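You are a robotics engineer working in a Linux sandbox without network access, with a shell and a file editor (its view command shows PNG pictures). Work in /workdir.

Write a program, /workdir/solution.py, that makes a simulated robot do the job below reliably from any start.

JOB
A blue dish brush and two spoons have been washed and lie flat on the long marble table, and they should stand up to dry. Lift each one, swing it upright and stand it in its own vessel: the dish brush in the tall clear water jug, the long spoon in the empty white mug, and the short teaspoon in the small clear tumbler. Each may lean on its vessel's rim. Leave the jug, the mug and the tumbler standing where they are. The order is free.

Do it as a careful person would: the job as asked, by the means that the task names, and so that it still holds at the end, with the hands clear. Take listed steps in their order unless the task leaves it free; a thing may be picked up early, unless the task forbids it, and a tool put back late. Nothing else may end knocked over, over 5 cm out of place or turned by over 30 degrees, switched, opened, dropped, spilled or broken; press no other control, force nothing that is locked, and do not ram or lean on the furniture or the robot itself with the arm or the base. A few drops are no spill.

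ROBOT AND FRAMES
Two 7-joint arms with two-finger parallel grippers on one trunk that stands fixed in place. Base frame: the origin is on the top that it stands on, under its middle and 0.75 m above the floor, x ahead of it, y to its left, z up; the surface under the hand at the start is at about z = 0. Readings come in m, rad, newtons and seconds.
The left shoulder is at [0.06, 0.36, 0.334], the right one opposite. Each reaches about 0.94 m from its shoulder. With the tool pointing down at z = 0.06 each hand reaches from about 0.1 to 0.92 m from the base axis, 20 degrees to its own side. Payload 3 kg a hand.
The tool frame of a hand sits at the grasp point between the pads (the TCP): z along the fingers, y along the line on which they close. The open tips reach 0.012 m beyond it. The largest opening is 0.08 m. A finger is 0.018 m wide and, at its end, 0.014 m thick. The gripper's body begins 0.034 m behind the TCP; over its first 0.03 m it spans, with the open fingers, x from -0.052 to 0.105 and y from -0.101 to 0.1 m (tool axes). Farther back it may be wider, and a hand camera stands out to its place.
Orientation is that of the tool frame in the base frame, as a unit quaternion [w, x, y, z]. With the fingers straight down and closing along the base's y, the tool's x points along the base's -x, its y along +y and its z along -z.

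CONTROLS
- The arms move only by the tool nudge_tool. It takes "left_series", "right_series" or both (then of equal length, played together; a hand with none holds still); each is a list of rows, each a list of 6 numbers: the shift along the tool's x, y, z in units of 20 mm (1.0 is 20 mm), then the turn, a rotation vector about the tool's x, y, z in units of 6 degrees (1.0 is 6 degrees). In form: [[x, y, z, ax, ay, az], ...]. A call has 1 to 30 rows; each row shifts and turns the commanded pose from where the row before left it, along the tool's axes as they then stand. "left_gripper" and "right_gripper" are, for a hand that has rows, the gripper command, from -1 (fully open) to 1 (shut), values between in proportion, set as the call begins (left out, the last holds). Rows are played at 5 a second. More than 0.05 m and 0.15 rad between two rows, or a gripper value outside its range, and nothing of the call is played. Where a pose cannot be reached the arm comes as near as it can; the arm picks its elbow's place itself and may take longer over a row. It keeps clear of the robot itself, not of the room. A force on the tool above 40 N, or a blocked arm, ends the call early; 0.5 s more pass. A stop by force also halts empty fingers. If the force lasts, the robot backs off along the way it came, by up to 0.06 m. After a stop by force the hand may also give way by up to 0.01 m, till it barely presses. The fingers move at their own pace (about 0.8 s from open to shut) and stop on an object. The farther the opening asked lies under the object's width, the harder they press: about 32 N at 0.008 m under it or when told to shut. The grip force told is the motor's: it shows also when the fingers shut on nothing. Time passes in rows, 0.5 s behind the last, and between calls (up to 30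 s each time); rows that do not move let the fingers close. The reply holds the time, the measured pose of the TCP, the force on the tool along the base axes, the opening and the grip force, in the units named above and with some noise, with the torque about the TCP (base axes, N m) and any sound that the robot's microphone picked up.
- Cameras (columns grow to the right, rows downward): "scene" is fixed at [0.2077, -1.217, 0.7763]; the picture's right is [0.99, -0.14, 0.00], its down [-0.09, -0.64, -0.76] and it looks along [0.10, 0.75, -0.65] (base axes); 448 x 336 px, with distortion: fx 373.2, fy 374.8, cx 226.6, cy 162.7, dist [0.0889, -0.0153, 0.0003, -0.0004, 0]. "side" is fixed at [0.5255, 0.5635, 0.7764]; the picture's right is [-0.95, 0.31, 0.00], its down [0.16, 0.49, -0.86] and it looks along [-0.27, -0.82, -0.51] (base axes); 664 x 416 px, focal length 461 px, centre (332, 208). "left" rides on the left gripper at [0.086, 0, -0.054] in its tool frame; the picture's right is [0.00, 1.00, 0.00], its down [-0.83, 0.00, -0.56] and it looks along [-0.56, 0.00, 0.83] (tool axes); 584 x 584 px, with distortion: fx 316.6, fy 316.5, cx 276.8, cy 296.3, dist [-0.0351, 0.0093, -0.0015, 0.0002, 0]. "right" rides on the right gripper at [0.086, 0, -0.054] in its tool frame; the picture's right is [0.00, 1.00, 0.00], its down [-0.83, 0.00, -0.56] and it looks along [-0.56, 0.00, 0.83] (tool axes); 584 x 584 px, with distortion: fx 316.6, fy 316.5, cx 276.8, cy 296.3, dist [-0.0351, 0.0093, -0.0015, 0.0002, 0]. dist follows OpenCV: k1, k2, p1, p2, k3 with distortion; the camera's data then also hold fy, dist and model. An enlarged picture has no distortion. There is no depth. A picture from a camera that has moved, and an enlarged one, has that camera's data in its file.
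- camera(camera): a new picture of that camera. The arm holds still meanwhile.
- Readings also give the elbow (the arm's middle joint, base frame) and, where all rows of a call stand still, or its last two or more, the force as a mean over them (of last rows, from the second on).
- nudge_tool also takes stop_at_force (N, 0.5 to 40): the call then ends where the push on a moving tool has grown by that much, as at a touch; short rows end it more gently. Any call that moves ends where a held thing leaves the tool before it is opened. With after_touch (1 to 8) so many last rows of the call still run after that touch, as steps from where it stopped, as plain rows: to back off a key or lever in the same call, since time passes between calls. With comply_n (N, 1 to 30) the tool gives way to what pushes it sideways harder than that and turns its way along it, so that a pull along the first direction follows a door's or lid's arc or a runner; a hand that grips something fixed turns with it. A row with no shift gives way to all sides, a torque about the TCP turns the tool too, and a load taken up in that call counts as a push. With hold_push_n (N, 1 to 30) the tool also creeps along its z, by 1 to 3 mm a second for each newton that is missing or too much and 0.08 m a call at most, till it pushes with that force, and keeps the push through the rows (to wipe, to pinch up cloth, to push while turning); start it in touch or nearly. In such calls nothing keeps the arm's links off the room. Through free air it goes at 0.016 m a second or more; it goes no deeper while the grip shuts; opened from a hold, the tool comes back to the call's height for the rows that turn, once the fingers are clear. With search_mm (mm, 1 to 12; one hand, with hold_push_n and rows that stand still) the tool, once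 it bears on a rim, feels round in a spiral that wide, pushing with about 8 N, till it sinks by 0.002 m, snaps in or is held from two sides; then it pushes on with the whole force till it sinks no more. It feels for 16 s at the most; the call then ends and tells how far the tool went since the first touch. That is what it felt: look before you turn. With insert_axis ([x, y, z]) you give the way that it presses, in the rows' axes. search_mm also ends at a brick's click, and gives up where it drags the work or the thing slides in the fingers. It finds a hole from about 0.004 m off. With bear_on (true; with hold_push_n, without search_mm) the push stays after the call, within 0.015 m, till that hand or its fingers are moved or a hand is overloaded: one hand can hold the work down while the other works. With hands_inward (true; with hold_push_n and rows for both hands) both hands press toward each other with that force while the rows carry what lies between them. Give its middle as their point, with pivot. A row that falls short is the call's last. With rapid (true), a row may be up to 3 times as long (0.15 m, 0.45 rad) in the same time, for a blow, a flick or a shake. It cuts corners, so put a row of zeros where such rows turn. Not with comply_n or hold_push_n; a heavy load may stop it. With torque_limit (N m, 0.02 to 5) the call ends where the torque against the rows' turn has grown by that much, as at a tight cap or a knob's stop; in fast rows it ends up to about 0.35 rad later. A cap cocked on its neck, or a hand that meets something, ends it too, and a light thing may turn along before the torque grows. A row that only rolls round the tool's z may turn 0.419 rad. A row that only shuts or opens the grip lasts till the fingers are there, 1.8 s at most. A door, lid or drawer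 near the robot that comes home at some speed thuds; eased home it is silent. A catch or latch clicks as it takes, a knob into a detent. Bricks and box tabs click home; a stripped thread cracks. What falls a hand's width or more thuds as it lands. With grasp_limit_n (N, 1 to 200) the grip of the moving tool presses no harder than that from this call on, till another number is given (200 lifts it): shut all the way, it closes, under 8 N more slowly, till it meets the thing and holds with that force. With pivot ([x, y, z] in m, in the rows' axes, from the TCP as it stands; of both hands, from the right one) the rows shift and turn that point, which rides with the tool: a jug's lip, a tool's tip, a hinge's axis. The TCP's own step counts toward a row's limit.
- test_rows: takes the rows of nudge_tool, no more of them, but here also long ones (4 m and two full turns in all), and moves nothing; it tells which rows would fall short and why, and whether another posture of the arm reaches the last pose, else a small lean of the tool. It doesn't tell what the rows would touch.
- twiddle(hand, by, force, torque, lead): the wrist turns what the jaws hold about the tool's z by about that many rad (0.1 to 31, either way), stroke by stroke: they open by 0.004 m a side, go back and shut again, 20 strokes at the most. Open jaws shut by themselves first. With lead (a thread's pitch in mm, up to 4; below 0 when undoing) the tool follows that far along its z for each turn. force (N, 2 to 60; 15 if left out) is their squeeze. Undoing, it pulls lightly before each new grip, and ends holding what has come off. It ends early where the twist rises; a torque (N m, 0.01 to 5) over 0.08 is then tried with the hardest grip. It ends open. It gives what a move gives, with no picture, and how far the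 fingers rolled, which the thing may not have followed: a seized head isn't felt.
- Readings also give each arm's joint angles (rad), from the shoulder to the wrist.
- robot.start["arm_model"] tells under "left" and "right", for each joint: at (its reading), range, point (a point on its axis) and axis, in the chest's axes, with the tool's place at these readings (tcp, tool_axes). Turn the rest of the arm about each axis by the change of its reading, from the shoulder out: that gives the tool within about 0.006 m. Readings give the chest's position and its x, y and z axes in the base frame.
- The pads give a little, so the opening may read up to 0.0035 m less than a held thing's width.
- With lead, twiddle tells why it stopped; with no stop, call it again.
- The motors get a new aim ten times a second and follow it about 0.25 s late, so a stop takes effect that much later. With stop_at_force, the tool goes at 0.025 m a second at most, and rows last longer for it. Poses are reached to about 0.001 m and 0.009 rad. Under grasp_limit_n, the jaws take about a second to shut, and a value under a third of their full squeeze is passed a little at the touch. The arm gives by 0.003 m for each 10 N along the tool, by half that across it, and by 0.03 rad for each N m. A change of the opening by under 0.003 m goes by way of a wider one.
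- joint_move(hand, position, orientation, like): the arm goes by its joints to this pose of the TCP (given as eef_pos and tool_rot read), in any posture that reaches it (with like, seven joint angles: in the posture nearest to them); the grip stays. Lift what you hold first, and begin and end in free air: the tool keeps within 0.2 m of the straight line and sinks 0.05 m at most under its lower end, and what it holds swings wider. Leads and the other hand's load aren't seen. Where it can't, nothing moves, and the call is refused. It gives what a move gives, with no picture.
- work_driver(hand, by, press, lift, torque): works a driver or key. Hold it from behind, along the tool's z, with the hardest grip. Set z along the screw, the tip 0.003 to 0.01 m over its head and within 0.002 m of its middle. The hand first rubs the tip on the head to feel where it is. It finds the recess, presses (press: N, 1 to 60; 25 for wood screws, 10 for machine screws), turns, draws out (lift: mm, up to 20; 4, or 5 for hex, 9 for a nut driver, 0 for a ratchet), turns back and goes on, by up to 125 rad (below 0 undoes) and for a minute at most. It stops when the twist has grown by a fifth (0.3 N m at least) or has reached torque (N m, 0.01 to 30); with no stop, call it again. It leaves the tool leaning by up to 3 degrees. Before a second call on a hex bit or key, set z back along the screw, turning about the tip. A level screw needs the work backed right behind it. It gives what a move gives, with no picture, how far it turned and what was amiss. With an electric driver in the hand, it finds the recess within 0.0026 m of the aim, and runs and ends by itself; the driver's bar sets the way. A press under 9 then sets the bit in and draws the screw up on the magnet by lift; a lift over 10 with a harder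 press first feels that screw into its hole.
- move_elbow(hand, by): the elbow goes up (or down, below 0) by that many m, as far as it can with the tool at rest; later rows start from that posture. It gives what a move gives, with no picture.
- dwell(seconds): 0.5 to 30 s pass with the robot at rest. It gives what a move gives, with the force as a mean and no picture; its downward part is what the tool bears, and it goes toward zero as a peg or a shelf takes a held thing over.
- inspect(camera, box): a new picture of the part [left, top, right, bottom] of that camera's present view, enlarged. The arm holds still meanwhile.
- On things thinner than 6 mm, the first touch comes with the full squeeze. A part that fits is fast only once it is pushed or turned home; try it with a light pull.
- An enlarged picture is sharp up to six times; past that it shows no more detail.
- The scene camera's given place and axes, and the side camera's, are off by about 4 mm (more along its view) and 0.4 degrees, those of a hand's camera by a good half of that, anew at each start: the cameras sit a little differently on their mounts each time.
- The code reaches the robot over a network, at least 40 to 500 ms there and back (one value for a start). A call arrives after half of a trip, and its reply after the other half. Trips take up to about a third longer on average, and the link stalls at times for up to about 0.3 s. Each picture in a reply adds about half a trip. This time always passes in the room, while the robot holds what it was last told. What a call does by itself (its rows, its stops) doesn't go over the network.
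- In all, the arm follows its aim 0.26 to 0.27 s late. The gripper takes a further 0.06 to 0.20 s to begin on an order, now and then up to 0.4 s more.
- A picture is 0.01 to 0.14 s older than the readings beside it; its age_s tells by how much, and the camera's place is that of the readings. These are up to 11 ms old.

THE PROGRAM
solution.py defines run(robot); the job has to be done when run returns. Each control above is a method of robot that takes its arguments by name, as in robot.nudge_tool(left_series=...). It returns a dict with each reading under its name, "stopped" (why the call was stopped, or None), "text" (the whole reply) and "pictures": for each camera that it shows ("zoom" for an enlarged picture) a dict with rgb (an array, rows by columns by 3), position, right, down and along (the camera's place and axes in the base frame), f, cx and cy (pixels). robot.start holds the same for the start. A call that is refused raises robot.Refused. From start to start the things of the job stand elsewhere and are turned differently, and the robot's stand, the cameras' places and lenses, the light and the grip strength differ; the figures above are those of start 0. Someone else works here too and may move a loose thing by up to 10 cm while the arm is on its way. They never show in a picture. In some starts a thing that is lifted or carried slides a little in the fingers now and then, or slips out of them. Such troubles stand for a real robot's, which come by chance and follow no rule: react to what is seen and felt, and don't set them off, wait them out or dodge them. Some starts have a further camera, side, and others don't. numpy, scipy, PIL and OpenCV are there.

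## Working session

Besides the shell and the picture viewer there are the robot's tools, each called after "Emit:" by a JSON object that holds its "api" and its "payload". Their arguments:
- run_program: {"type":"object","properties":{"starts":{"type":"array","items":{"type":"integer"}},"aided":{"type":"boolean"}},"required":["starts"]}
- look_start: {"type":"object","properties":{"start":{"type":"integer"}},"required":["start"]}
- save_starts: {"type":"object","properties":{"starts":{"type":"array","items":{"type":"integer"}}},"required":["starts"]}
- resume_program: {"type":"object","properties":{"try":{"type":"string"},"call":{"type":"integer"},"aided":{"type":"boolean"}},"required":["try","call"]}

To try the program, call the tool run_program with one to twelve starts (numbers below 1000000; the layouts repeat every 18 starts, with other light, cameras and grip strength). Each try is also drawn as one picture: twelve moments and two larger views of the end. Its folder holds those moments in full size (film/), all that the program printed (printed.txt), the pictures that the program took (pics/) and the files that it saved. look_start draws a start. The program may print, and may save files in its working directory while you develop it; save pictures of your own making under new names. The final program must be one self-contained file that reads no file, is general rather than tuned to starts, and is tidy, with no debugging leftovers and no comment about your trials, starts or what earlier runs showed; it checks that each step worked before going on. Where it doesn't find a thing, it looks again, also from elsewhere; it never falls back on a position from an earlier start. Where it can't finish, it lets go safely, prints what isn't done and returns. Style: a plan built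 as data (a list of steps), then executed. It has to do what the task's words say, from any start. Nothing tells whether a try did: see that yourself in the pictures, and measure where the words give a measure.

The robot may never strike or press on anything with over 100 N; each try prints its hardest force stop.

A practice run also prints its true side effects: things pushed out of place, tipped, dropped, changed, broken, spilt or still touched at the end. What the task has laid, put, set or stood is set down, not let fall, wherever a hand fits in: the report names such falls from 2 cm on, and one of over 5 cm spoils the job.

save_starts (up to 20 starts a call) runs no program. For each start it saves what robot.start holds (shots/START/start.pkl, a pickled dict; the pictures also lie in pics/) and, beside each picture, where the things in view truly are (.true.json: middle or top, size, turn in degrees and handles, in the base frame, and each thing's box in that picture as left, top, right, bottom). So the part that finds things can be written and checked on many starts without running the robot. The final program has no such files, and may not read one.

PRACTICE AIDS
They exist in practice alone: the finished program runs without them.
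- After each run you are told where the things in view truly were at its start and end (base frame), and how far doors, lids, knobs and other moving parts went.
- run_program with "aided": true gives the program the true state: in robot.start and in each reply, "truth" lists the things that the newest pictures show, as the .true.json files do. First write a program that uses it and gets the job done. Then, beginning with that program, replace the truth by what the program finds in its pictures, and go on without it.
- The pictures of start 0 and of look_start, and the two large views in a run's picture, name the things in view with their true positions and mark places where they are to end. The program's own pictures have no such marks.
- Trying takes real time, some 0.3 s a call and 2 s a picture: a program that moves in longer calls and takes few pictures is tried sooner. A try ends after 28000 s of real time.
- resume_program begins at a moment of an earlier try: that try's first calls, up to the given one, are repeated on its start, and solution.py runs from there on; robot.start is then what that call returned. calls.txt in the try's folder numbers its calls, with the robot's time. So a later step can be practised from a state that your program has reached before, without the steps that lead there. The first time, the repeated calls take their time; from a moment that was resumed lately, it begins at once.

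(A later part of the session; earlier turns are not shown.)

```bash
cd /workdir; cat src/things.py src/plan.py src/room.py
```

```text
# ---------------------------------------------------------------- the things of the job
# A utensil's frame: x toward its bowl or head, z up as it lies, the origin on the table under its middle.
# spine: place along x, half width, height of the middle, half thickness, height where it is widest.
# grips: distances from the handle's end, best first; lies: the turns about its length at which it can come to rest.
Utensil = namedtuple('Utensil', 'spine grips opening lies')
SPOON_SPINE = np.array([
    (-94.5, 3.5, 2, 1, 2), (-90, 5.6, 2, 1, 2), (-70, 5.5, 2, 1, 2), (-50, 5.2, 4.3, 1, 4.3), (-30, 4.6, 7.9, 1, 7.9), (0, 3.3, 13.3, 1, 13.3),
    (25, 2.8, 16.8, 1, 16.8), (32, 4, 16, 1.5, 16), (37, 10.5, 12.3, 4, 15), (46, 17.2, 8.8, 6, 14), (62, 20.4, 7, 7, 13), (78, 16.7, 8.5, 5.7, 14),
    (89, 10.8, 12, 3, 14), (94.5, 5.4, 14.5, 1, 14.5)]) / 1000
BRUSH_SPINE = np.array([
    (-126, 3, 7, 3, 7), (-123, 8.3, 7, 5, 7), (-115, 12, 7, 7, 7), (-80, 12.5, 9, 8, 9), (-45, 12.2, 14, 8, 14), (-22, 10.8, 19, 8, 19),
    (0, 9, 24, 7, 24), (25, 7.8, 29, 6, 29), (50, 8, 33, 6, 33), (76, 10.3, 33, 6, 33), (83, 15, 20, 19, 29), (99, 21.5, 20, 19, 29),
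    (114, 17, 20, 19, 29), (122, 7, 16, 13, 29)]) / 1000
UTENSILS = {'dish brush': Utensil(BRUSH_SPINE, (0.029, 0.021), 0.046, (0, 1.75, -1.75, 2.45, -2.45, np.pi)),
            'spoon': Utensil(SPOON_SPINE, (0.06, 0.046, 0.032), 0.036, (0, np.pi)),
            'teaspoon': Utensil(SPOON_SPINE * 0.74, (0.037, 0.028, 0.018), 0.032, (0, np.pi))}
# Heights of the rim and the floor, radii of the opening and the body, the handle's reach from the axis.
Vessel = namedtuple('Vessel', 'top floor inner outer handle')
VESSELS = {'water jug': Vessel(0.21, 0.008, 0.047, 0.061, 0.115), 'tumbler': Vessel(0.092, 0.014, 0.036, 0.04, 0.0),
           'mug': Vessel(0.095, 0.01, 0.036, 0.04, 0.078)}
HOMES = {'teaspoon': 'tumbler', 'spoon': 'mug', 'dish brush': 'water jug'}
Spot = namedtuple('Spot', 'centre yaw lie', defaults=[0])


def length_of(name):
    return np.ptp(UTENSILS[name].spine[:, 0])


def section(name, back):
    """A utensil's middle line, half width and half thickness at this distance from its handle's end."""
    spine = UTENSILS[name].spine
    along = spine[0, 0] + np.asarray(back)
    wide, high, thick = (np.interp(along, spine[:, 0], spine[:, k]) for k in (1, 2, 3))
    return np.stack([along, 0 * along, high], -1), wide, thick


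def sections(name, count):
    return section(name, np.linspace(0, length_of(name), count))


def skin_of(name):
    points, wide, thick = sections(name, 60)
    return np.concatenate([points + np.c_[0 * wide, a * wide, b * thick] for a, b, _ in ring(1, 8)])


@cache
def resting(name, lie):
    """The pose of a thing that has come to rest in this lie, along the x axis."""
    if not lie:
        return np.eye(3), np.zeros(3)
    skin = skin_of(name) @ turned([1, 0, 0], lie).T
    slope, offset = np.polyfit(skin[:, 0], skin[:, 1], 1)
    rots = turned([0, 1, 0], np.linspace(-0.2, 0.2, 81)) @ turned(UP, -slope)
    heights = rots[:, 2] @ skin.T
    best = np.argmin(rots[:, 2] @ (skin.mean(0) + [0.16 * length_of(name), 0, 0]) - heights.min(1))
    return rots[best] @ turned([1, 0, 0], lie), np.array([0, -offset, -heights[best].min()])


def solids_of(name, spot):
    if name in VESSELS:
        vessel = VESSELS[name]
        wall = block(spot.centre, vessel.top, vessel.outer, hole=vessel.inner)
        if name != 'water jug':
            return [wall, block(spot.centre, 0.9 * vessel.top, max(vessel.handle, vessel.outer))]
        reach = (vessel.handle - 0.02) / 2
        return [wall, block(spot.centre, 0.85 * vessel.top, vessel.outer),
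                block(spot.centre + reach * heading(spot.yaw), 0.9 * vessel.top, 0.022, (reach, 0), spot.yaw)]
    spine = UTENSILS[name].spine
    return [block(spot.centre, (spine[:, 2] + spine[:, 3]).max(), spine[:, 1].max(), (0.8 * spine[-1, 0], 0), spot.yaw)]


def points_of(name, spot):
    """Points round a vessel's rim or along a lying utensil."""
    points = ring(VESSELS[name].inner, 12) + VESSELS[name].top * UP if name in VESSELS else sections(name, 12)[0]
    return spot.centre + points @ turned(UP, spot.yaw).T


def by_foot(name, spot):
    """Whether this is a spoon that lies at an arm's foot, in its shade or partly under it."""
    return name in ('spoon', 'teaspoon') and foot_distance(points_of(name, spot) + 0.05 * UP).min() < 0.015


def stood_solid(name, centre):
    """What a utensil can take up in its vessel, whichever way it leans."""
    vessel = VESSELS[HOMES[name]]
    slant = np.hypot(vessel.top - vessel.floor, 1.5 * vessel.inner)
    return block(centre, vessel.floor + length_of(name), vessel.inner * (1.5 * length_of(name) / slant - 0.5))


# ---------------------------------------------------------------- grasps and placings
# A pose is a rotation matrix and a position; a hold is the tool's pose in a utensil's frame.
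# back: from the handle's end; tilt: of the fingers toward the bowl; side: 1 with the camera toward the bowl;
# skew: the turn that the closing fingers take out.
Grasp = namedtuple('Grasp', 'cost back tilt side skew')
# How a utensil sits between the pads: the pivot, in the tool's frame, lies this far back from the handle's end;
# pitch is its angle to the fingers, roll its turn about itself, skew its angle to the pads.
Seat = namedtuple('Seat', 'back pitch roll skew pivot')
Way = namedtuple('Way', 'cost first last poses index')
HOVER, OVER_RIM, SKIM = 0.05, 0.03, 0.005
WIDE_OPEN = 0.08


def compose(first, second):
    return first[0] @ second[0], first[1] + first[0] @ second[1]


def inverse(pose):
    return pose[0].T, -pose[0].T @ pose[1]


def shifted(pose, by):
    return pose[0], pose[1] + by


def apart(first, second):
    return np.linalg.norm(first[1] - second[1]) + 0.04 * np.linalg.norm(first[0] - second[0])


def lying(spot):
    return turned(UP, spot.yaw), spot.centre


def grasp_hold(name, grasp):
    """The pads well down round the handle, as far as the table lets them."""
    sin, cos = np.sin(grasp.tilt), np.cos(grasp.tilt)
    rot = np.array([[grasp.side * cos, 0, sin], [0, -grasp.side, 0], [grasp.side * sin, 0, -cos]])
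    point = section(name, grasp.back)[0]
    above = max(0.0006 + 0.012 * cos + 0.009 * abs(sin) - point[2], -0.006)
    return compose((turned(UP, grasp.skew), point), (rot, above * UP))


def settled(grasp):
    return grasp._replace(skew=0.0)


def seat_of(name, grasp):
    rot, pos = inverse(grasp_hold(name, settled(grasp)))
    return Seat(grasp.back, grasp.side * (np.pi / 2 - grasp.tilt), np.pi * (grasp.side < 0), 0.0, pos + rot @ section(name, grasp.back)[0])


def seated(name, seat):
    """A utensil's pose in the tool's frame."""
    rot = turned([0, 1, 0], seat.pitch) @ [[0, 0, 1], [0, -1, 0], [1, 0, 0]] @ turned(UP, seat.skew) @ turned([1, 0, 0], seat.roll)
    return rot, seat.pivot - dot(rot, section(name, seat.back)[0][..., None, :])


def seat_hold(name, seat):
    return inverse(seated(name, seat))


def balanced(name, back):
    return 0.35 < back / length_of(name) < 0.65


def load_of(name, seat):
    """Balls in the tool's frame that fill a held utensil, also if it should sag."""
    points, wide, thick = sections(name, 10)
    holds = [seat_hold(name, seat._replace(pitch=share * seat.pitch)) for share in ([1] if balanced(name, seat.back) else [1, 0.5, 0])]
    return np.vstack([np.c_[(points - pos) @ rot, np.max([wide, thick], 0, initial=0.008)] for rot, pos in holds])


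def lift_height(name):
    return 0.7 * length_of(name) + 0.02


def lifting_grasps(name):
    """Slanting fingers near the handle's end, which leave the hand outside the vessel; square to it, so as not to roll it."""
    return sorted(Grasp(0.6 * rank + abs(45 - tilt) / 6, back, np.radians(tilt), 1, 0.0)
                  for rank, back in enumerate(UTENSILS[name].grips) for tilt in (45, 50, 39))


def over_utensil(name, grasp):
    """Whether the gripper's body stays clear of the utensil that it grips."""
    (rot, pos), body, (points, wide, thick) = grasp_hold(name, grasp), BALLS[BALLS[:, 0] == 7], sections(name, 16)
    return (cross_distance(body[:, 1:4] @ rot.T + pos, points) - body[:, 4:] - np.maximum(wide, thick)).min() > 0.005


@cache
def shifting_grasps(name):
    """Grasps anywhere on a utensil's handle, the plain ones cheapest."""
    grasps = [Grasp(abs(tilt) / 40 + abs(skew) / 12 + 4 * abs(share - 0.43), share * length_of(name), side * np.radians(tilt), side, np.radians(skew))
              for share, tilt, side, skew in product((0.06, 0.13, 0.2, 0.3, 0.4, 0.48, 0.56), (0, 10, 20, 33, 45, 50, -10, -20), (1, -1), (0, -12, 12, -24, 24))]
    return [grasp for grasp in grasps if over_utensil(name, grasp)]


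def lowest_tips(rot):
    """From the TCP to the lowest corner of the open fingers, for a tool that is turned in these ways."""
    corners = np.array([(x, side * y, 0.012) for x in (-0.009, 0.009) for side in (-1, 1) for y in (0.04, 0.054)]) @ np.swapaxes(rot, 1, 2)
    return corners[np.arange(len(rot)), corners[..., 2].argmin(1)]


def pressing(name, spot, rot, backs):
    """The tool's places at which, turned in these ways, one fingertip rests on a lying utensil so far from the handle's end."""
    points, wide, thick = section(name, backs)
    hollow = (wide > 2 * thick) & (points[:, 0] > 0)
    return spot.centre + (points + np.outer(thick * ~hollow, UP)) @ lying(spot)[0].T - lowest_tips(rot)


def pressings(space, name, spot, rng):
    """Tool poses that set a fingertip on a lying utensil: drawn at random, then turned bit by bit to where the arm has most room."""
    def room(q):
        gaps = np.minimum(space.gap(np.nan_to_num(q), CLOSE), 0.015)
        return np.nan_to_num(np.minimum(gaps, 0.1 * (slack(q) - 0.14)), nan=-1)

    rot = Rotation.random(80000, rng).as_matrix()
    rot = rot[rot[:, 2, 2] < -0.45]
    backs = rng.choice([0.045, 0.1, 0.16, 0.25, 0.78, 0.84, 0.92], len(rot)) * length_of(name)
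    pos = pressing(name, spot, rot, backs)
    best = np.argsort(-np.minimum(space.hand_gap(rot, pos, CLOSE), 0.015))[:1000]
    q = postures(space.arm, rot[best], pos[best], rng.choice(ROLLS, (len(best), 8))).reshape(-1, 7)
    q, backs = q[slack(q) > 0], np.repeat(backs[best], 32)[slack(q) > 0]
    best = np.argsort(-room(q))[:60]
    q, backs = q[best], backs[best]
    for spread in np.geomspace(0.08, 0.02, 7):
        tries = (q[:, None] + np.vstack([np.zeros(7), rng.normal(0, spread, (19, 7))])).reshape(-1, 7)
        rot = link_frames(space.arm, tries)[0][:, 7]
        tries = follow(space.arm, tries, rot, pressing(name, spot, rot, np.repeat(backs, 20)))
        q = tries.reshape(-1, 20, 7)[np.arange(len(q)), (room(tries) - (rot[:, 2, 2] > -0.42)).reshape(-1, 20).argmax(1)]
    return [tool_pose(space.arm, posture) for posture in q[room(q) > 0]]


def drag_path(pose, move):
    """In from above the far end, down on the utensil, along the table and up again."""
    slant = unit(move) + UP
    return [shifted(pose, by) for by in (move + HOVER * UP, 0.025 * slant, 0.005 * slant, *np.outer([0, 0.12, 0.25, 0.5, 1], move), move + HOVER * UP)]


def stack(paths):
    return (np.array([[pose[k] for pose in path] for path in paths]) for k in (0, 1))


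def room_along(space, paths, margin):
    """For each path of tool poses, the least gap round the hand."""
    rot, pos = stack(paths)
    return space.hand_gap(rot.reshape(-1, 3, 3), pos.reshape(-1, 3), margin).reshape(len(paths), -1).min(1)


def clear_ways(space, options, margin, start=None, most=20):
    """The cheapest ways for the arm to take the tool along one of these paths, each given with its cost; best first."""
    if not options:
        return []
    paths, costs = [option[0] for option in options], np.array([option[1] for option in options])
    (rot, pos), room = stack(paths), room_along(space, paths, margin)
    costs = costs + 100 * np.maximum(0.012 - room, 0)
    index = np.array([i for i in np.argsort(costs) if room[i] > 0][:300], int)
    if start is None:
        track, index = postures(space.arm, rot[index, 0], pos[index, 0], ROLLS).reshape(-1, 1, 7), np.repeat(index, 4 * len(ROLLS))
    else:
        track = np.tile(start, (len(index), 1, 1))
    for k in range(1, pos.shape[1] + 1):
        keep = slack(track[:, -1]) > (0.16 if k == 1 and start is None else 0.1)
        track, index = track[keep], index[keep]
        if k < pos.shape[1]:
            track = np.concatenate([track, follow(space.arm, track[:, -1], rot[index, k], pos[index, k])[:, None]], 1)
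    strides = np.linalg.norm(np.diff(pos, axis=1), axis=-1) + 0.1 * np.linalg.norm(np.diff(rot, axis=1), axis=(-1, -2)) + 0.01
    strain = (np.abs(np.diff(track, axis=1)).max(-1) / strides[index]).max(1, initial=0)
    cost = costs[index] + 0.15 * strain + 3 * np.maximum(0.45 - slack(track).min(1), 0)
    cost += 0.4 * np.linalg.norm(track[:, 0] - (space.q if start is None else start), axis=1)
    for q in space.shunned:
        cost += 3 * np.exp(-np.linalg.norm(track[:, 0] - q, axis=1) / 0.25) + 2 * np.exp(-np.linalg.norm(track[:, 0] - q, axis=1) / 1.5)
    order, ways = np.array([i for i in np.argsort(cost) if strain[i] < 14], int), {}
    for _ in range(40):
        part, order = order[:80], order[80:]
        gap = np.full(len(part), np.inf)
        for k in range(pos.shape[1])[::-1]:
            gap[gap > 0] = np.minimum(gap[gap > 0], space.gap(track[part[gap > 0], k], margin))
        cost[part] += 50 * np.maximum(np.minimum(room[index[part]], 0.02) - gap, 0)
        for i in sorted(part[gap > 0], key=lambda i: cost[i]):
            ways.setdefault(index[i], Way(cost[i], track[i, 0], track[i, -1], paths[index[i]], index[i]))
        order = order[~np.isin(index[order], list(ways))]
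        if len(ways) >= most or not len(order):
            break
    return sorted(ways.values(), key=lambda way: way.cost)


def descents(space, name, spot, grasps, height):
    """Paths from this height to the grasps for which the hand has room, straight down if they can be, each with its cost and grasp."""
    poses = [compose(lying(spot), grasp_hold(name, grasp)) for grasp in grasps]
    roomy = sorted(np.flatnonzero(room_along(space, [[pose] for pose in poses], CLOSE) > 0), key=lambda i: grasps[i].cost)
    found = []
    for i in roomy[:200]:
        point, _, thick = section(name, grasps[i].back)
        drop, facing = (max(point[2] + thick, 0.018) + 0.002) * UP, np.arctan2(poses[i][0][1, 1], poses[i][0][0, 1])
        hovers = [HOVER * (UP + slant) for slant in (0 * UP, *heading(facing + np.arange(8) * np.pi / 4))]
        paths = [[shifted(poses[i], by) for by in (hover + (height - HOVER) * UP, hover + (height - HOVER) / 2 * UP, hover,
                                                   (hover + drop) / 2, drop, 0)] for hover in hovers]
        room = np.minimum(room_along(space, paths, CLOSE), 0.012)
        best = np.argmax(room + 0.002 * (np.arange(len(room)) == 0) * (room > 0))
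        found.append((paths[best], grasps[i].cost + 0.5 * (best > 0), grasps[i]))
    return found


def plumb_path(name, grasp, spot, height):
    """Straight down from this height to a grasp on a utensil that lies at this spot."""
    pose = compose(lying(spot), grasp_hold(name, settled(grasp)))
    return [shifted(pose, share * height * UP) for share in (1, 0.6, 0.3, 0)]


def skim_path(start, hold, spot):
    """From a grasp, low over the table to where the utensil lies at this spot, and up from there."""
    end = compose(lying(spot), hold)
    line = [shifted(compose(pose, hold), SKIM * UP) for pose in blend(compose(start, inverse(hold)), lying(spot), 8)]
    return [start, *line, end, shifted(end, 0.6 * HOVER * UP), shifted(end, 1.2 * HOVER * UP)]


def leanings(name, vessel, toward):
    """A utensil's poses on the middle of the vessel's floor, from upright to leaning that way close to the rim."""
    skin, rot, tip = skin_of(name), turned([0, 1, 0], np.pi / 2), vessel.floor * UP
    poses = [(rot, tip - rot @ (skin.max(0) * [1, 0, 0.5]))]
    for angle in np.radians(np.arange(1, 22)):
        swing = turned(heading(toward + np.pi / 2), angle)
        pose = compose((swing, tip - swing @ tip), poses[0])
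        places = skin @ pose[0].T + pose[1]
        if np.linalg.norm(places[places[:, 2] < vessel.top, :2], axis=1).max() > vessel.inner - 0.006:
            break
        poses.append(pose)
    return poses


def stances(name, vessel, centre, bounds):
    """Ways of standing a utensil so that its handle keeps off the walls: its poses going in and when left, with their costs."""
    for toward, cost in ((0, 0), (180, 0), (60, 1), (-60, 1), (120, 1), (-120, 1)):
        poses = leanings(name, vessel, np.radians(toward))
        for yaw in np.radians(np.arange(0, 360, 12)):
            upright, slanting, leaning = (compose((turned(UP, yaw), 0 * UP), poses[k]) for k in (0, len(poses) // 2, -1))
            end = centre + leaning[1] + leaning[0] @ section(name, 0)[0]
            if np.minimum(end - bounds[0], bounds[1] - end)[:2].min() > 0.05:
                yield from (((upright, leaning), cost), ((upright, slanting), cost + 0.7), ((slanting, slanting), cost + 1.4))


def placing_path(hold, vessel, stance, centre):
    """From where the camera sees the rim to over it, down to the floor, over to the rim, and back off the handle."""
    going, leaning = (shifted(compose(pose, hold), centre) for pose in stance)
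    rise, back = (vessel.top - vessel.floor + OVER_RIM) * UP, 0.06 * -leaning[0][:, 2] + 0.02 * UP
    nod = max(np.arctan2(-going[0][2, 0], -going[0][2, 2]) - np.radians(12), 0)
    peek = going[0] @ turned([0, 1, 0], nod), going[1] + rise
    return [peek, *(shifted(going, share * rise) for share in (1, 0.4, 0)), *(shifted(leaning, share * back) for share in (0, 0.5, 1))]


# ---------------------------------------------------------------- the table
class Table:
    """The table stands in a corner: one wall along its far side, the other beyond its left end."""
    HALF = np.array([0.38, 0.7])
    OPEN = 0.28  # from here on, the corner is crowded with other things

    def __init__(self, centre):
        self.centre = np.array([centre[0], centre[1], 0.0])
        self.facing = 1.0 if centre[0] > 0 else -1.0
        corners = self.place(np.array([[-1.2, -1.2], self.HALF + [0.028, 0.15]]))
        self.bounds = corners.min(0), corners.max(0) + 0.95 * UP

    def place(self, local):
        """From the table's own axes, x toward the wall and y toward the corner, to the base frame."""
        return self.centre + self.facing * np.pad(np.asarray(local, float), [(0, 0)] * (np.ndim(local) - 1) + [(0, 1)])

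    def local(self, points):
        return self.facing * (np.asarray(points) - self.centre)[..., :2]

    def inset(self, points):
        return (self.HALF - np.abs(self.local(points))).min(-1)

    def cells(self, size):
        x, y = (np.arange(size / 2 - half, half, size) for half in self.HALF)
        return self.place(np.stack(np.meshgrid(x, y), -1).reshape(-1, 2))
```

```bash
cd /workdir; cat src/sight.py src/shapes.py src/eyes.py src/dev.py
```

```text
# ---------------------------------------------------------------- pictures of the table
def pedestal(y):
    """Clouds of points whose outlines cover an arm's fixed foot above its plate."""
    hump = np.array([(-0.132, side * 0.042, z) for side in (-1, 1) for z in (0.0, 0.07)])
    column = ring(0.06, 12)
    return [cloud + [0.06, y, 0] for cloud in (np.vstack([hump, ring(0.075, 16), column + 0.14 * UP]), np.vstack([column, column + 0.26 * UP]))]


PLATES = [np.array([(x, y + side * half, z) for x, half in ((-0.095, 0.02), (-0.079, 0.067), (0.063, 0.095), (0.082, 0.075))
                    for side in (-1, 1) for z in (0, 0.008)]) for y in (-0.36, 0.36)]
PLATE_SIDES = [np.array([(x, y + side * (half + out), z) for x, half in ((-0.079, 0.067), (0.063, 0.095))
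                         for out in (-0.004, 0.003) for z in (0, 0.008)]) for y in (-0.36, 0.36) for side in (-1, 1)]
FIXTURES = pedestal(-0.36) + pedestal(0.36) + [np.vstack([ring(0.046, 14), ring(0.046, 14) + 0.04 * UP]),
                                               np.vstack([ring(0.022, 8), ring(0.022, 8) + 0.09 * UP]),
                                               np.array([(x, y, z) for x in (-0.128, 0.08) for y in (-0.034, 0.034) for z in (0.07, 0.105)])]
BASES = np.array([(x, y, z, r) for y in (-0.36, 0.36) for x, z, r in ((0.06, 0.05, 0.07), (0.06, 0.14, 0.062), (-0.02, 0.05, 0.07))]
                 + [(*p, r) for a, b, r in MAST for p in np.linspace(a, b, int(np.linalg.norm(np.subtract(a, b)) / r / 1.2) + 1)])


def edge_layers(colours, blur, sharp=False):
    """Lightness, blueness, and the way that edges run (as cosine and sine of twice their normal's angle, fading where they are faint).
    If only sharp ones are to count, shadows and the marble's veins drop out."""
    detail, faint = (colours - cv2.GaussianBlur(colours, (0, 0), 2), 0.007) if sharp else (colours, 0.02)
    x, y = (cv2.Sobel(detail, -1, k, 1 - k, scale=1 / 8) for k in (1, 0))
    cos, sin, strength = (cv2.GaussianBlur(part.mean(-1), (0, 0), blur) for part in (x * x - y * y, 2 * x * y, x * x + y * y + faint ** 2))
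    soft = cv2.GaussianBlur(colours, (0, 0), 0.85 * blur - 0.5)
    return np.dstack([soft.mean(-1), soft[..., 2] - soft[..., 0], cos / strength, sin / strength])


def lookup(layer, pixels):
    """The values of a picture's layer at these places; zero outside."""
    flat = np.pad(pixels.reshape(-1, 2).astype(np.float32), ((0, -(pixels.size // 2) % 1024), (0, 0))).reshape(-1, 1024, 2)
    values = cv2.remap(layer, flat, None, cv2.INTER_LINEAR)
    return values.reshape(-1, *layer.shape[2:])[:pixels.size // 2].reshape(pixels.shape[:-1] + layer.shape[2:])


class Sight(View):
    """A picture, in shades that do not depend on the light, with the parts that the robot hides."""

    def __init__(self, picture, camera, state, enlarged=False):
        super().__init__(picture)
        self.enlarged = enlarged
        self.hand = compose((self.axes, self.eye), inverse((CAMERA_AXES, CAMERA_PLACE)))
        self.frame = np.zeros(self.rgb.shape[:2], np.uint8)
        self.frame[4:-4, 4:-4] = 1
        if camera in OTHER:
            self.frame[max(int(self.centre[1] + 0.734 * self.focal[1]), 0):] = 0
        self.shown, self.layers = self.frame * (1 - self.robot_outline(camera, state)), {}

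    def colours(self, blur=0.0):
        return np.log(cv2.GaussianBlur(self.rgb.astype(np.float32), (0, 0), np.hypot(blur, 0.7)) + 6)

    def tint(self):
        """Red against green and green against blue, nought on the marble."""
        colours = self.colours(1.0)
        light, tint = colours.mean(-1), colours[..., :2] - colours[..., 1:]
        usable = tint[(light > np.median(light)) & (self.rgb.max(-1) < 250)]
        return tint - np.median(usable[usable.sum(1) < np.percentile(usable.sum(1), 45)], 0)

    def robot_outline(self, camera, state):
        mask = np.zeros(self.rgb.shape[:2], np.uint8)
        clouds = FIXTURES + (PLATE_SIDES if self.enlarged else PLATES)
        balls = [np.c_[np.linspace(*MAST[0][:2], 60), np.full(60, 0.021)]]
        for arm in OTHER:
            q, width = state[arm + '_joint angles'], state[arm + '_grip_width']
            parts = BALLS[BALLS[:, 0] < 6] if arm == camera else np.vstack([BALLS, finger_balls(width)])
            balls.append(np.c_[ball_places(arm, q, parts)[0], parts[:, 4] + 0.006])
            if arm == camera:
                rot, pos = self.hand
                for levels in (((0.013, 0, 0.016), (-0.013, 0, 0.018)), ((-0.012, 0.006, 0.018), (-0.036, 0.012, 0.032))):
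                    clouds += [pos + np.array([(x, side * (width / 2 + y), z) for z, *ys in levels for y in ys for x in (-0.011, 0.011)]) @ rot.T
                               for side in (-1, 1)]
        balls, (rows, columns) = np.vstack(balls), mask.shape
        rays = unit(self.rays(grid_of((1.5, 1.5), (columns, rows), 4)[..., :2]))
        far = np.linalg.norm(balls[:, :3] - self.eye, axis=1)
        off = np.arccos(np.clip(rays @ unit(balls[:, :3] - self.eye).T, -1, 1)) - np.arcsin(np.minimum(balls[:, 3] / far, 1))
        mask[cv2.resize(off.min(1).reshape(len(range(2, rows + 1, 4)), -1), (columns, rows)) < 0] = 1
        for cloud in clouds:
            ahead = cloud[(cloud - self.eye) @ self.axes[:, 2] > 0.01]
            if len(ahead) > 2:
                cv2.fillConvexPoly(mask, cv2.convexHull(self.project(ahead).round().astype(np.int32)), 1)
        return mask

    def hide(self, outline):
        corners = [self.project(outline).round().astype(np.int32)]
        cv2.polylines(cv2.fillPoly(self.shown, corners, 0), corners, True, 0, 12)

    def sample(self, layer, points):
        return lookup(layer, self.project(points))

    def box_round(self, points):
        """A square of the picture round those of these points that it shows; None if that is not worth enlarging."""
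        pixels = self.project(points[self.sample(self.shown, points) > 0, None] + ring(0.036, 8)).reshape(-1, 2)
        half = max(np.ptp(pixels, axis=0).max() / 2, 50) if len(pixels) else np.inf
        if half > 200:
            return None
        middle = np.clip((pixels.min(0) + pixels.max(0)) / 2, half, len(self.rgb) - 1 - half)
        return np.r_[middle - half, middle + half].round().astype(int).tolist()

    def across(self, starts, ends):
        """Where pieces of edge appear, and their normals: outward, if the inside is on their left."""
        first, second = self.project(starts), self.project(ends)
        return (first + second) / 2, unit(second - first)[..., ::-1] * [-1, 1]

    def cues(self, starts, ends):
        """For pieces of edge: where they appear, and how the picture there agrees with each cue. From close by, sharpness tells more than shade."""
        middle, normal = self.across(starts, ends)
        scale = self.focal[0] / np.median(np.linalg.norm(starts[::8] - self.eye, axis=-1))
        blur = round(scale / 900) if self.enlarged else 1 + np.digitize(scale, [1580, 2530])
        if blur not in self.layers:
            self.layers[blur] = (4096 * edge_layers(self.colours(), blur, self.enlarged)).astype(np.int16)
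        inner, on, outer = (lookup(self.layers[blur], middle + side * 2 * blur * normal) / 4096 for side in (-1, 0, 1))
        aligned = on[..., 2] * (2 * normal[..., 0] ** 2 - 1) + on[..., 3] * 2 * normal.prod(-1)
        step, line = outer[..., 0] - inner[..., 0], np.minimum(inner[..., 0], outer[..., 0]) - on[..., 0]
        faint, dark, line, blue = np.tanh([step / 0.1, step / 0.4, line / 0.15, (inner[..., 1] - outer[..., 1]) / 0.25])
        dark = aligned if self.enlarged else dark + 0.35 * (blur - 1) * (aligned - dark)
        return middle, np.stack([aligned, faint, dark, line, blue], -1)

    def nearest_edges(self, middle, normal):
        """The sharpest change of colour close to each of these places, to a fraction of a pixel."""
        steps = np.arange(-4, 4.1, 0.25)
        profiles = lookup(np.exp(self.colours()), middle[:, None] + steps[:, None] * normal[:, None])
        change = np.linalg.norm(profiles[:, 4:] - profiles[:, :-4], axis=-1) * np.exp(-(steps[2:-2] / 4) ** 2)
        peak = np.maximum(change - 0.7 * change.max(1, keepdims=True), 0) + 1e-6
        return middle + (peak @ steps[2:-2] / peak.sum(1))[:, None] * normal


def well_seen(ray, reach):
    """How well something on the table shows at the end of this ray: best from near and from above."""
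    far = np.linalg.norm(ray, axis=-1)
    return np.clip(2.7 * (1 - far / reach), 0, 1) * np.clip(4 * (-ray[..., 2] / far - 0.6), 0, 1)


def grid_of(low, high, step, height=0.0):
    x, y = np.meshgrid(np.arange(low[0], high[0], step), np.arange(low[1], high[1], step))
    return np.stack([x, y, np.full_like(x, height)], -1)


def find_table(sights):
    """Lays the table's outline where the pictures show most marble inside it and least round it."""
    step = 0.01
    cells = grid_of((-0.9, -1.5), (0.9, 1.5), step)
    votes, weights = 0, 0.3
    for sight in sights:
        marble = np.clip((0.28 - np.linalg.norm(sight.tint(), axis=-1)) / 0.08, -1, 1)
        weight = sight.sample(sight.shown, cells) * (sight.eye[2] / np.linalg.norm(cells - sight.eye, axis=-1)) ** 2
        votes, weights = votes + weight * sight.sample(marble, cells), weights + weight
    evidence = (votes / weights).astype(np.float32)
    size = np.round(2 * Table.HALF / step).astype(int)
    inside, around = (cv2.boxFilter(evidence, -1, tuple(size + rim), normalize=False, borderType=cv2.BORDER_CONSTANT) for rim in (1, 17))
    score = 2 * inside - around
    score[(np.abs(cells[..., :2]) > Table.HALF - [0.05, 0.4]).any(-1)] = -np.inf
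    return Table(cells.reshape(-1, 3)[score.argmax()])


def find_boxes(sights, table):
    """Solids for the boxes: where every picture shows the orange of their lids at a lid's height, and that cannot be the floor."""
    step, top = 0.005, 0.09
    cells = grid_of(table.centre[:2] - Table.HALF, table.centre[:2] + Table.HALF, step, top)
    votes, weights = 0, 0.2
    for sight in sights:
        orange = (sight.tint() > [0.12, 0.3]).all(-1).astype(np.float32)
        ray = (cells - sight.eye) / (sight.eye[2] - top)
        over_table = (table.local(cells + top * ray) > 0.01 - Table.HALF).all(-1)
        weight = over_table * sight.sample(sight.shown, cells) / np.linalg.norm(ray, axis=-1) ** 3
        votes, weights = votes + weight * sight.sample(orange, cells), weights + weight
    lids = cv2.morphologyEx((votes > 0.62 * weights).astype(np.uint8), cv2.MORPH_OPEN, np.ones((4, 4)))
    solids = []
    for outline in cv2.findContours(lids, cv2.RETR_EXTERNAL, cv2.CHAIN_APPROX_SIMPLE)[0]:
        centre, size, angle = cv2.minAreaRect(outline)
        if min(size) * step > 0.11:
            solids.append(block(cells[0, 0, :2] + step * np.array(centre), top + 0.004, 0, step * (np.array(size) + 1) / 2, np.radians(angle)))
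    return solids




# ---------------------------------------------------------------- how the things look
# Kinds of edge, as mixtures of the cues: runs this way, faintly darker inside, much darker inside, dark line, bluer inside.
STEEL, BLUE, GLASS, SHADED, GLAZE = np.array([(0.55, 0, 0.45, 0, 0), (0.45, 0, 0.1, 0, 0.45), (0.45, 0, 0, 0.55, 0), (0.55, 0.45, 0, 0, 0), (0.8, -0.2, 0, 0, 0)])
# Rings that show on a vessel: radius, height, kind, and how far a spout stands out opposite the handle.
RINGS = {'water jug': ((0.049, 0.209, GLASS, 0.013), (0.0475, 0.0, SHADED, 0)), 'tumbler': ((0.039, 0.091, GLASS, 0), (0.0262, 0.003, GLASS, 0)),
         'mug': ((0.0345, 0.093, SHADED, 0), (0.04, 0.093, GLAZE, 0))}
# How well a thing agrees with its edges in a clear picture.
CLEAR = {'water jug': 0.7, 'tumbler': 0.72, 'mug': 0.75, 'dish brush': 0.8, 'spoon': 0.66, 'teaspoon': 0.66}


def edges_of(name, eyes):
    """The starts, ends and kinds of the pieces of a thing's edges, as seen from each of these points of its own frame."""
    if name in VESSELS:
        angle = np.linspace(0, 2 * np.pi, 33)
        spout = np.exp(-((angle[:, None] - np.pi) / 0.34) ** 2)
        rings = np.array([(radius + out * spout) * heading(angle) + height * UP for radius, height, _, out in RINGS[name]])
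        return rings[:, :-1].reshape(1, -1, 3), rings[:, 1:].reshape(1, -1, 3), np.repeat([ring[2] for ring in RINGS[name]], 32, 0)
    spine = UTENSILS[name].spine
    x, wide, middle, thick, waist = np.insert(spine, range(1, len(spine)), (spine[1:] + spine[:-1]) / 2, 0).T
    line = np.c_[x, 0 * x, waist]
    right = unit(np.cross(np.gradient(line, axis=0), eyes[:, None] - line))
    sides = []
    for out in (right, -right):
        radii = np.stack(np.broadcast_arrays(0, wide, np.abs(middle + np.sign(out[..., 2]) * thick - waist)), -1)
        sides.append(line + radii * unit(radii * out))
    corners = np.concatenate([sides[0], sides[1][:, ::-1]], 1)
    return corners, np.roll(corners, -1, 1), np.tile(BLUE if name == 'dish brush' else STEEL, (corners.shape[1], 1))


def edges_at(sight, name, rot, pos):
    """The edges of a thing in each of these poses, in the base frame."""
    starts, ends, kinds = edges_of(name, ((sight.eye - pos)[:, None] @ rot)[:, 0])
    return *(points @ np.swapaxes(rot, 1, 2) + pos[:, None] for points in (starts, ends)), kinds


def agreement(sight, name, rot, pos, mask=None):
    """For each of these poses of a thing: how much the picture speaks for it, and the share of its edges that are in view."""
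    starts, ends, kinds = edges_at(sight, name, rot, pos)
    middle, cues = sight.cues(starts, ends)
    scores, shown = dot(cues, kinds), lookup(sight.shown if mask is None else mask, middle)
    if name in UTENSILS:
        opposite = np.roll(np.arange(len(kinds))[::-1], -1)
        scores, shown = scores - 0.8 * np.maximum(scores - scores[:, opposite], 0), shown * shown[:, opposite]
    return (scores * shown).mean(1), shown.mean(1)


def climb(merit, start, spread, rng, rounds, count):
    """The values round these with the highest merit, and that merit."""
    cloud = start + spread * np.vstack([0 * start, rng.normal(size=(3 * count, len(start)))])
    for shrink in 0.3 * 0.75 ** np.arange(rounds):
        merits = merit(cloud)
        order = np.argsort(-merits)[:count // 6]
        elite = cloud[order]
        parents = np.tile(elite, (5, 1))
        steps = rng.uniform(-0.5, 0.5, (len(parents), 1)) * (rng.permutation(parents) - parents) + shrink * spread * rng.normal(size=parents.shape)
        cloud = np.vstack([elite, parents + steps])
    return elite[0], merits[order[0]]


# ---------------------------------------------------------------- finding the things
# quality: how well the edges that are in view agree, one in a clear picture; view: how much was in view, one for a whole and near sight.
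Match = namedtuple('Match', 'quality view spot')
CELL = 0.003


def flat_edges(name, sights, cells):
    """The pictures laid on one level: the way that edges run there, the way in which it gets lighter or less blue, and what is in view."""
    total, weights = np.zeros((*cells.shape[:2], 5), np.float32), np.full((*cells.shape[:2], 1), 0.02, np.float32)
    for sight in sights:
        far = np.linalg.norm(cells - sight.eye, axis=-1)
        weight = sight.sample(sight.shown, cells) * (0.3 * (sight.eye[2] - cells[..., 2]) / np.maximum(far, 0.3) / far) ** 2
        if weight.any():
            blur = 0.35 * CELL * sight.focal[0] / np.average(far, weights=weight)
            layers = edge_layers(sight.sample(sight.colours(blur), cells), 1)
            shade = -layers[..., 1] if name == 'dish brush' else layers[..., 0]
            slope = np.dstack([cv2.Sobel(shade, -1, k, 1 - k, scale=1 / 8) for k in (1, 0)])
            slope /= np.sqrt(dot(slope, slope) + (0.1 if name in UTENSILS else 0.03) ** 2)[..., None]
            total += weight[..., None] * np.dstack([layers[..., 2:], slope, np.ones_like(shade)])
            weights += weight[..., None]
    return total / weights


def likely_spots(name, sights, low, high, free, count):
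    """The spots within these bounds where the pictures, laid flat, are most like a thing's outline from above."""
    starts, ends, kinds = (part.reshape(-1, part.shape[-1]) for part in edges_of(name, 10 * UP[None]))
    reach, levels = int(np.linalg.norm(starts[:, :2], axis=1).max() / CELL) + 2, np.round(starts[:, 2] / 0.08)
    cells = grid_of(low - reach * CELL, high + reach * CELL, CELL)
    yaws = np.radians(np.arange(0, 360, {'mug': 360, 'tumbler': 360, 'water jug': 20}.get(name, 6)))
    sums = np.zeros((len(yaws), 2, *np.subtract(cells.shape[:2], 2 * reach)), np.float32)
    for which in levels == np.unique(levels)[:, None]:
        layers = flat_edges(name, sights, cells + starts[which, 2].mean() * UP) * free(cells)[..., None]
        for k, rot in enumerate(turned(UP, yaws)):
            (x, y, _), (column, row, _) = unit((ends - starts) @ rot.T).T, np.round((starts + ends) / 2 @ rot.T / CELL + reach).astype(int).T
            mixes = np.c_[y * y - x * x, -2 * x * y, y, -x] * np.repeat(np.c_[kinds[:, 0], kinds[:, [1, 2, 4]].sum(1)], 2, 1)
            outline = np.zeros((2 * reach + 1, 2 * reach + 1, 5), np.float32)
            np.add.at(outline, (row[which], column[which]), np.c_[mixes, np.ones(len(x))][which])
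            sums[k] += [cv2.matchTemplate(layers[..., part], outline[..., part], cv2.TM_CCORR) for part in (slice(4), 4)]
    scores, cells = sums[:, 0] / (sums[:, 1] + 0.2 * len(starts)), cells[reach:-reach, reach:-reach]
    best, yaws, spots = scores.max(0), yaws[scores.argmax(0)], []
    while len(spots) < count and best.max() > 0.05:
        at = np.unravel_index(best.argmax(), best.shape)
        spots.append(Spot(cells[at], yaws[at]))
        best[(np.linalg.norm(cells - cells[at], axis=-1) < 0.02) & (np.cos(yaws - yaws[at]) > 0.9)] = 0
    return spots


def shown_part(name, spot, sights):
    """The middle of what these pictures show of a utensil, in its own frame, and the share of it that they show."""
    if name in VESSELS or not sights:
        return np.zeros(3), 1
    shown = np.max([sight.sample(sight.shown, points_of(name, spot)) for sight in sights], 0) + 0.01
    return np.average(sections(name, 12)[0], 0, shown) * [1, 0, 0], max(shown.mean(), 0.25)


def match(name, sights, spot, rng, rounds):
    """Fits a thing to each picture near this spot, as each camera is a little off, and takes the mean."""
    def rate(sight, values):
        return agreement(sight, name, *compose((turned(UP, values[:, 3]), values[:, :3]), shifted(resting(name, spot.lie), -middle)))

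    def merit(values):
        score, share = rate(sight, values)
        return score - 0.25 * share - 0.004 * (((values - start) / spread) ** 2).sum(1)

    middle, part = shown_part(name, spot, sights)
    start = np.r_[spot.centre + lying(spot)[0] @ middle, spot.yaw]
    spread, fits = np.array([0.003, 0.003, 0.0015, {'water jug': 0.15}.get(name, 0.035 / part)]), [(0, 0.1, start)]
    for sight in sights:
        if rate(sight, start[None])[1][0] > 0.05:
            values = climb(merit, start, spread, rng, rounds, (12 + 12 * rounds) * (3 if sight.enlarged else 1))[0]
            near = 0.35 / max(np.linalg.norm(sight.eye - spot.centre), 0.25)
            fits.append((*(near * rating[0] for rating in rate(sight, values[None])), values))
    scores, views, values = zip(*fits)
    x, y, _, yaw = np.average(values, 0, np.maximum(scores, 1e-3) ** 2)
    return Match(sum(scores) / sum(views) / CLEAR[name], sum(views), Spot([x, y, 0] - turned(UP, yaw) @ middle, yaw, spot.lie))


def same_spot(name, first, second, tolerance, sights=()):
    """Whether two spots of a thing agree, as far as these pictures show it."""
    middle, part = shown_part(name, second, sights)
    moved = np.linalg.norm(first.centre - second.centre + (lying(first)[0] - lying(second)[0]) @ middle)
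    return moved < tolerance and (name in VESSELS or np.cos(first.yaw - second.yaw) > np.cos(0.175 / part))


def find(name, sights, low, high, free, rng, last=None):
    """The best match of a thing within these bounds, on the part of the table that is free for it; in doubt, where it last was."""
    def promise(found):
        stays = last is not None and same_spot(name, found.spot, last, 0.008) and found.spot.lie == last.lie
        return (found.quality - 0.55 - 0.08 * bool(found.spot.lie) + 0.18 * stays) * found.view

    spots = likely_spots(name, sights, low, high, free, 20 if (high - low).max() > 0.15 else 5)
    spots = [spot for spot in spots if free(points_of(name, spot)).mean() > 0.7]
    rough = sorted((match(name, sights, spot, rng, 1) for spot in spots), key=lambda found: (found.quality - 0.4) * found.view)
    fine = [match(name, sights, spot, rng, 5) for spot in [found.spot for found in rough if found.view > 0.12][-5:] + [last] * bool(last)]
    if fine and name in UTENSILS:
        spot = max(fine, key=promise).spot
        fine += [match(name, sights, spot._replace(lie=lie), rng, 5) for lie in UTENSILS[name].lies]
    return max(fine, key=promise, default=Match(0, 0, last))


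def surface_points(first, second):
    """The places of the upright edges that two pictures from side by side both show, and the area that each stands for."""
    focal, base = 300, second.eye - first.eye
    down = unit(np.cross(first.axes[:, 2], base))
    rays = grid_of((-1.2, -0.9), (0.9, 0.8), 1 / focal, 1) @ np.c_[unit(base), down, np.cross(unit(base), down)].T
    views = [sight.sample(sight.colours() - sight.colours().mean(), sight.eye + rays) for sight in (first, second)]
    shift = cv2.StereoSGBM_create(0, 96, 7, 300, 2000, 1, 31, 20, 60, 1).compute(*np.clip(90 * np.array(views) + 150, 0, 255).astype(np.uint8)) / 16
    across, along = (np.abs(cv2.Sobel(views[0], -1, k, 1 - k, scale=1 / 8)).max(-1) for k in (1, 0))
    good = (shift > 4) & (across > np.maximum(0.02, 0.6 * along)) & (first.sample(first.shown, first.eye + rays) > 0)
    pixel = np.linalg.norm(base) / shift[good]
    return first.eye + rays[good] * focal * pixel[:, None], pixel ** 2


def standing(name, pair, spot, bounds):
    """The area of what these pictures show over the rim of a utensil's vessel, which stands at this spot within these walls."""
    vessel, (points, areas) = VESSELS[HOMES[name]], surface_points(*pair)
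    rim = edges_at(pair[0], HOMES[name], *(part[None] for part in lying(spot)))[0][0, :32]
    off_rim = np.min([rod_distance(pair[0].project(points), *pair[0].project(ends)) for ends in zip(rim, np.roll(rim, 1, 0))], 0) > 9
    out, high = np.linalg.norm((points - spot.centre)[:, :2], axis=1) - vessel.inner, points[:, 2] - vessel.top
    over = (high > 0.006) & (out < 0.012 + 0.8 * high) & (points[:, 2] < vessel.floor + length_of(name) + 0.005)
    return areas[over & off_rim & (np.minimum(points - bounds[0], bounds[1] - points)[:, :2].min(1) > 0.025)].sum()


def seat_seen(name, sights, width, old, rng):
    """How a utensil sits in the hand that took these pictures, with this opening, and how well they agree with that."""
    def seat_at(values):
        back, pitch, roll, skew, x, y = values.T
        return Seat(back, pitch, roll, skew, old.pivot + np.stack([x * np.cos(pitch), y, -x * np.sin(pitch)], -1))

    def poses_at(values, sight):
        rot, pos = seated(name, seat_at(values))
        return sight.hand[0] @ rot, sight.hand[1] + pos @ sight.hand[0].T

    def rate(values):
        return np.mean([agreement(sight, name, *poses_at(values, sight), sight.frame) for sight in sights], 0)

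    def merit(values):
        score, share = rate(values)
        return score - 0.45 * CLEAR[name] * share - 0.004 * (((values - start) / spread) ** 2).sum(1) - (np.abs(values[:, 1] - old.pitch) > 1.4)

    def outline(values, sight):
        return sight.across(*(part[0] for part in edges_at(sight, name, *poses_at(values[None], sight))[:2]))

    def misses(values):
        middle, normal = outline(values, sights[0])
        return np.r_[np.ravel(dot(middle - edges, normal) * lookup(sights[0].frame, edges)), (values - start) / spread]

    spread, fits = np.array([0.006, 0.4, 0.04 if name == 'dish brush' else 0.2, 0.025, 0.002, 0.002]), []
    points, wide, thick = section(name, old.back + np.array([-0.008, 0.008]))
    for turn in range(4):
        roll = (round(old.roll / (np.pi / 2)) + turn) % 4 * np.pi / 2
        start = np.array([old.back, old.pitch - 0.1, roll, np.sin(roll) * np.diff(points[:, 2])[0] / 0.016, 0, 0])
        misfit = abs(np.log((2 * np.hypot(wide * np.cos(roll), thick * np.sin(roll)).mean() + 0.001) / (width + 0.002)))
        if misfit < 0.6:
            values, best = climb(merit, start, spread, rng, 12, 480)
            fits.append((best - 0.1 * misfit - 0.02 * bool(turn), values, start))
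    if not fits:
        return old, 0
    _, values, start = max(fits, key=lambda fit: fit[0])
    for _ in range(3):
        edges = np.array([sight.nearest_edges(*outline(values, sight)) for sight in sights])
        values = least_squares(misses, values, x_scale=spread, loss='soft_l1', f_scale=0.7).x
    score, share = rate(values[None])
    return seat_at(values * [1, 1, 1, 1, 0, 0]), score[0] / (share[0] + 0.05) / CLEAR[name]
import time, json, pickle, resource
np.set_printoptions(precision=3, suppress=True, linewidth=200)
LOG = {'t0': time.time(), 'n': 0, 'truth': {}}
def note(*a):
    a = [tuple(round(float(v), 3) for v in x) if type(x).__name__ == 'Grasp' else round(float(x), 3) if isinstance(x, float) else x for x in a]
    print('[%d/%d %ds %dM]' % (LOG['n'], LOG.get('pic', 0), time.time() - LOG['t0'], resource.getrusage(0).ru_maxrss / 1024), *a, flush=True, file=None if LOG.get('loud') else open('notes.txt', 'a'))
def remember(reply):
    for t in reply.get('truth', []):
        if t['name'] == 'mug' and 'mug' in LOG['truth'] and np.linalg.norm(np.subtract(t['centre'], LOG['truth']['mug']['centre'])) > 0.17: continue
        if t['name'] in UTENSILS or t['name'] in VESSELS: LOG['truth'][t['name']] = t
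def error(name, spot):
    t = LOG['truth'].get(name)
    if spot is None: return None
    if not t: return 'at %.3f %.3f %.0f lie %.1f' % (*spot.centre[:2], np.degrees(spot.yaw), spot.lie)
    a = np.radians(t['yaw']); e = (spot.centre - np.array(t['centre']) + heading(a) * {'water jug': 0.025, 'mug': 0.017}.get(name, 0)) @ turned(UP, a) * 1000
    return 'e %.0f %.0f' % (e[0], e[1]) + ('' if name in ('mug', 'tumbler') else ' %.0f' % ((np.degrees(spot.yaw - a) + 180) % 360 - 180)) + (' lie %.0f/%.0f' % (np.degrees(spot.lie), t['tilt']) if spot.lie or t['tilt'] > 30 else '')
def seat_error(name, seat, pose):
    t = LOG['truth'].get(name)
    if not t: return ''
    R, p = compose(pose, seated(name, seat)); cz = {'spoon': 0.009, 'teaspoon': 0.007, 'dish brush': 0.02}[name]
    return 'e %.0f %.0f %.0f' % tuple((p + R @ [0, 0, cz] - t['centre']) @ R * 1000)
def keep(camera, picture, state):
    import inspect
    A = LOG.setdefault('all', [])
    A.append(dict(n=LOG['n'], camera=camera, why=[f.function for f in inspect.stack()[3:9]], task=LOG.get('task'), picture={k: v for k, v in picture.items() if k != 'rgb'}, state={k: v for k, v in state.items() if k not in ('pictures', 'truth', 'text', 'arm_model')}, truth=dict(LOG['truth'])))
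    cv2.imwrite('s%03d.png' % (len(A) - 1), np.asarray(picture['rgb'])[..., ::-1]); pickle.dump(A, open('sights.pkl', 'wb'))
class spy:
    def __init__(s, robot):
        s.r, s.start, s.Refused, s.f = robot, robot.start, robot.Refused, open('log.jsonl', 'w'); remember(s.start); s.last = s.start
        for c, p in s.start['pictures'].items(): keep(c, p, s.start)
    def __getattr__(s, k):
        def call(**kw):
            try: r = getattr(s.r, k)(**kw)
            except s.Refused as e:
                note('REFUSED', k, e); s.f.write(json.dumps({'n': LOG['n'], 'call': k, 'kw': kw, 'refused': str(e)}) + '\n'); raise
            LOG['n'] += 1; remember(r)
            if k == 'camera': keep(kw['camera'], r['pictures'][kw['camera']], s.last); LOG['pic'] = len(LOG['all']) - 1
            elif k == 'inspect': keep(kw['camera'], r['pictures']['zoom'], s.last); LOG['pic'] = len(LOG['all']) - 1
            elif 'left_eef_pos' in r: s.last = r
            s.f.write(json.dumps({'n': LOG['n'], 'call': k, 'kw': kw, 'reply': {a: b for a, b in r.items() if a not in ('pictures',) and (a != 'text' or k == 'test_rows')}}, default=str) + '\n'); s.f.flush()
            if k == 'test_rows' and 'fall short' in r['text']: note('TEST', r['text'][:200])
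            if r.get('stopped') and 'as much as was asked' not in r['stopped']: note('STOP', k, r['stopped'][:200])
            return r
        return call
```

```bash
cd /workdir; cat nt.sh keep.sh; ls runs | tail -12; ls data | tail -12; grep -n "STOP" runs/036_start236/notes.txt | cut -c1-220 | head -20
```

```text
#!/bin/bash
# nt.sh RUN_startN ... : compact notes on one line; ALL=1 keeps good checks
for d in "$@"; do echo "== $d $(tail -1 runs/$d/notes.txt | cut -d']' -f1)"; grep -vE '\] (--|table|place|width|floor)|REFUSED' runs/$d/notes.txt | sed -E 's/^\[([0-9]+\/[0-9]+) [^]]*\]/\1/; s/Spot.*//; s/ False//; s/(spoon) True/\1Z/; s/dish //; s/water //; s/(\.[0-9]{2})[0-9]+/\1/g; s/stopped (in row [0-9]+ )?\((left|right) hand\): /\1/; s/; the commanded.*//; s/SETBACK/!!/; s/teaspoon/tsp/; s/ 0\./ ./g' | awk -v all=$ALL '{ if(!all && ($2=="recheck"||$2=="close"||$2=="guess") && $4>0.62 && $6=="e" && $7*$7+$8*$8<64 && ($3=="jug"&&$2!="close" || $9*$9<150)) next; if(!all && ($2=="recheck"||$2=="close"||$2=="guess") && $4>0.7 && $6=="at") next; print}' | cut -c1-${W:-90} | head -${N:-60} | tr '\n' '|'; echo; done
#!/bin/bash
# keep.sh RUN : copy saved pictures of all starts of a run
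for d in /workdir/runs/$1_start*; do s=${d##*start}; mkdir -p /workdir/data/$1_$s; cp $d/s[0-9][0-9][0-9].png $d/sights.pkl /workdir/data/$1_$s/ 2>/dev/null; done
035_start182
035_start200
035_start207
035_start218
036_start225
036_start226
036_start227
036_start228
036_start235
036_start236
036_start243
036_start254
035_182
035_200
035_207
035_218
036_225
036_226
036_227
036_228
036_235
036_236
036_243
036_254
70:[274/67 470s 691M] STOP nudge_tool stopped in row 1 (left hand): the force on the tool passed its limit at 40 N (the readings are from after the stop); the commanded pose is now the measured one
```

```bash
cd /workdir; grep -n -E "stands|SETBACK|floor|place|lift|seat" runs/036_start243/notes.txt | cut -c1-150 | head -70
```

```text
23:[81/23 143s 653M] SETBACK the teaspoon is better left till there is more room
29:[118/26 189s 653M] lift left spoon (0.0, 0.06, 0.785, 1.0, 0.0) 2.123
34:[158/30 233s 653M] seat spoon 1 0.893 [ 56.  48. 183.  -1.] e 4 0 3
35:[158/30 233s 653M] place 3.158
36:[165/31 243s 653M] seat spoon 1 0.925 [ 57.  48. 179.  -1.] e 4 0 2
38:[168/32 248s 653M] seat spoon 2 0.833 [ 57.  47. 179.  -0.] e 4 0 3
40:[176/33 260s 653M] floor -0.007
41:[183/35 267s 653M] stands spoon 18
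42:[183/35 267s 653M] SETBACK the spoon is not seen in the mug
43:[187/37 271s 653M] stands spoon 26
44:[195/39 278s 653M] stands spoon 14
45:[200/41 283s 653M] stands spoon 12
55:[233/50 328s 653M] SETBACK the spoon is better left till there is more room
61:[252/53 358s 653M] lift left dish brush (0.0, 0.029, 0.785, 1.0, 0.0) 1.192
66:[267/57 378s 653M] seat dish brush 1 1.057 [28. 45.  1.  0.] e -1 -2 0
67:[267/57 379s 653M] place 3.686
68:[273/58 390s 653M] seat dish brush 1 0.922 [29. 46.  1.  0.] e -1 -1 1
70:[276/59 397s 653M] seat dish brush 2 0.969 [29. 46.  2.  0.] e -1 -1 1
72:[284/60 419s 653M] floor 0.004
73:[291/62 428s 653M] stands dish brush 191
76:[304/62 444s 653M] SETBACK the left hand cannot follow its way
86:[332/67 486s 653M] lift left teaspoon (0.833, 0.037, 0.873, 1.0, 0.0) 3.959
91:[346/71 502s 653M] seat teaspoon 1 1.026 [ 31.  39. -18.  -4.] e 2 1 -0
92:[346/71 502s 653M] place 2.807
93:[354/72 511s 653M] seat teaspoon 1 0.847 [37. 46.  4.  1.] e -5 1 4
95:[357/73 515s 653M] seat teaspoon 2 0.88 [ 31.  39. -21.  -4.] e 1 0 -0
97:[365/74 526s 653M] floor -0.003
98:[372/76 532s 653M] stands teaspoon 208
101:[384/77 547s 653M] SETBACK the spoon is not where it was
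112:[432/86 614s 653M] SETBACK the spoon is not to be found
125:[487/98 678s 653M] SETBACK the spoon is not to be found
138:[535/109 737s 653M] SETBACK the spoon is not to be found
152:[596/123 826s 653M] SETBACK the spoon is not to be found
165:[644/135 907s 653M] SETBACK the spoon is not to be found
```

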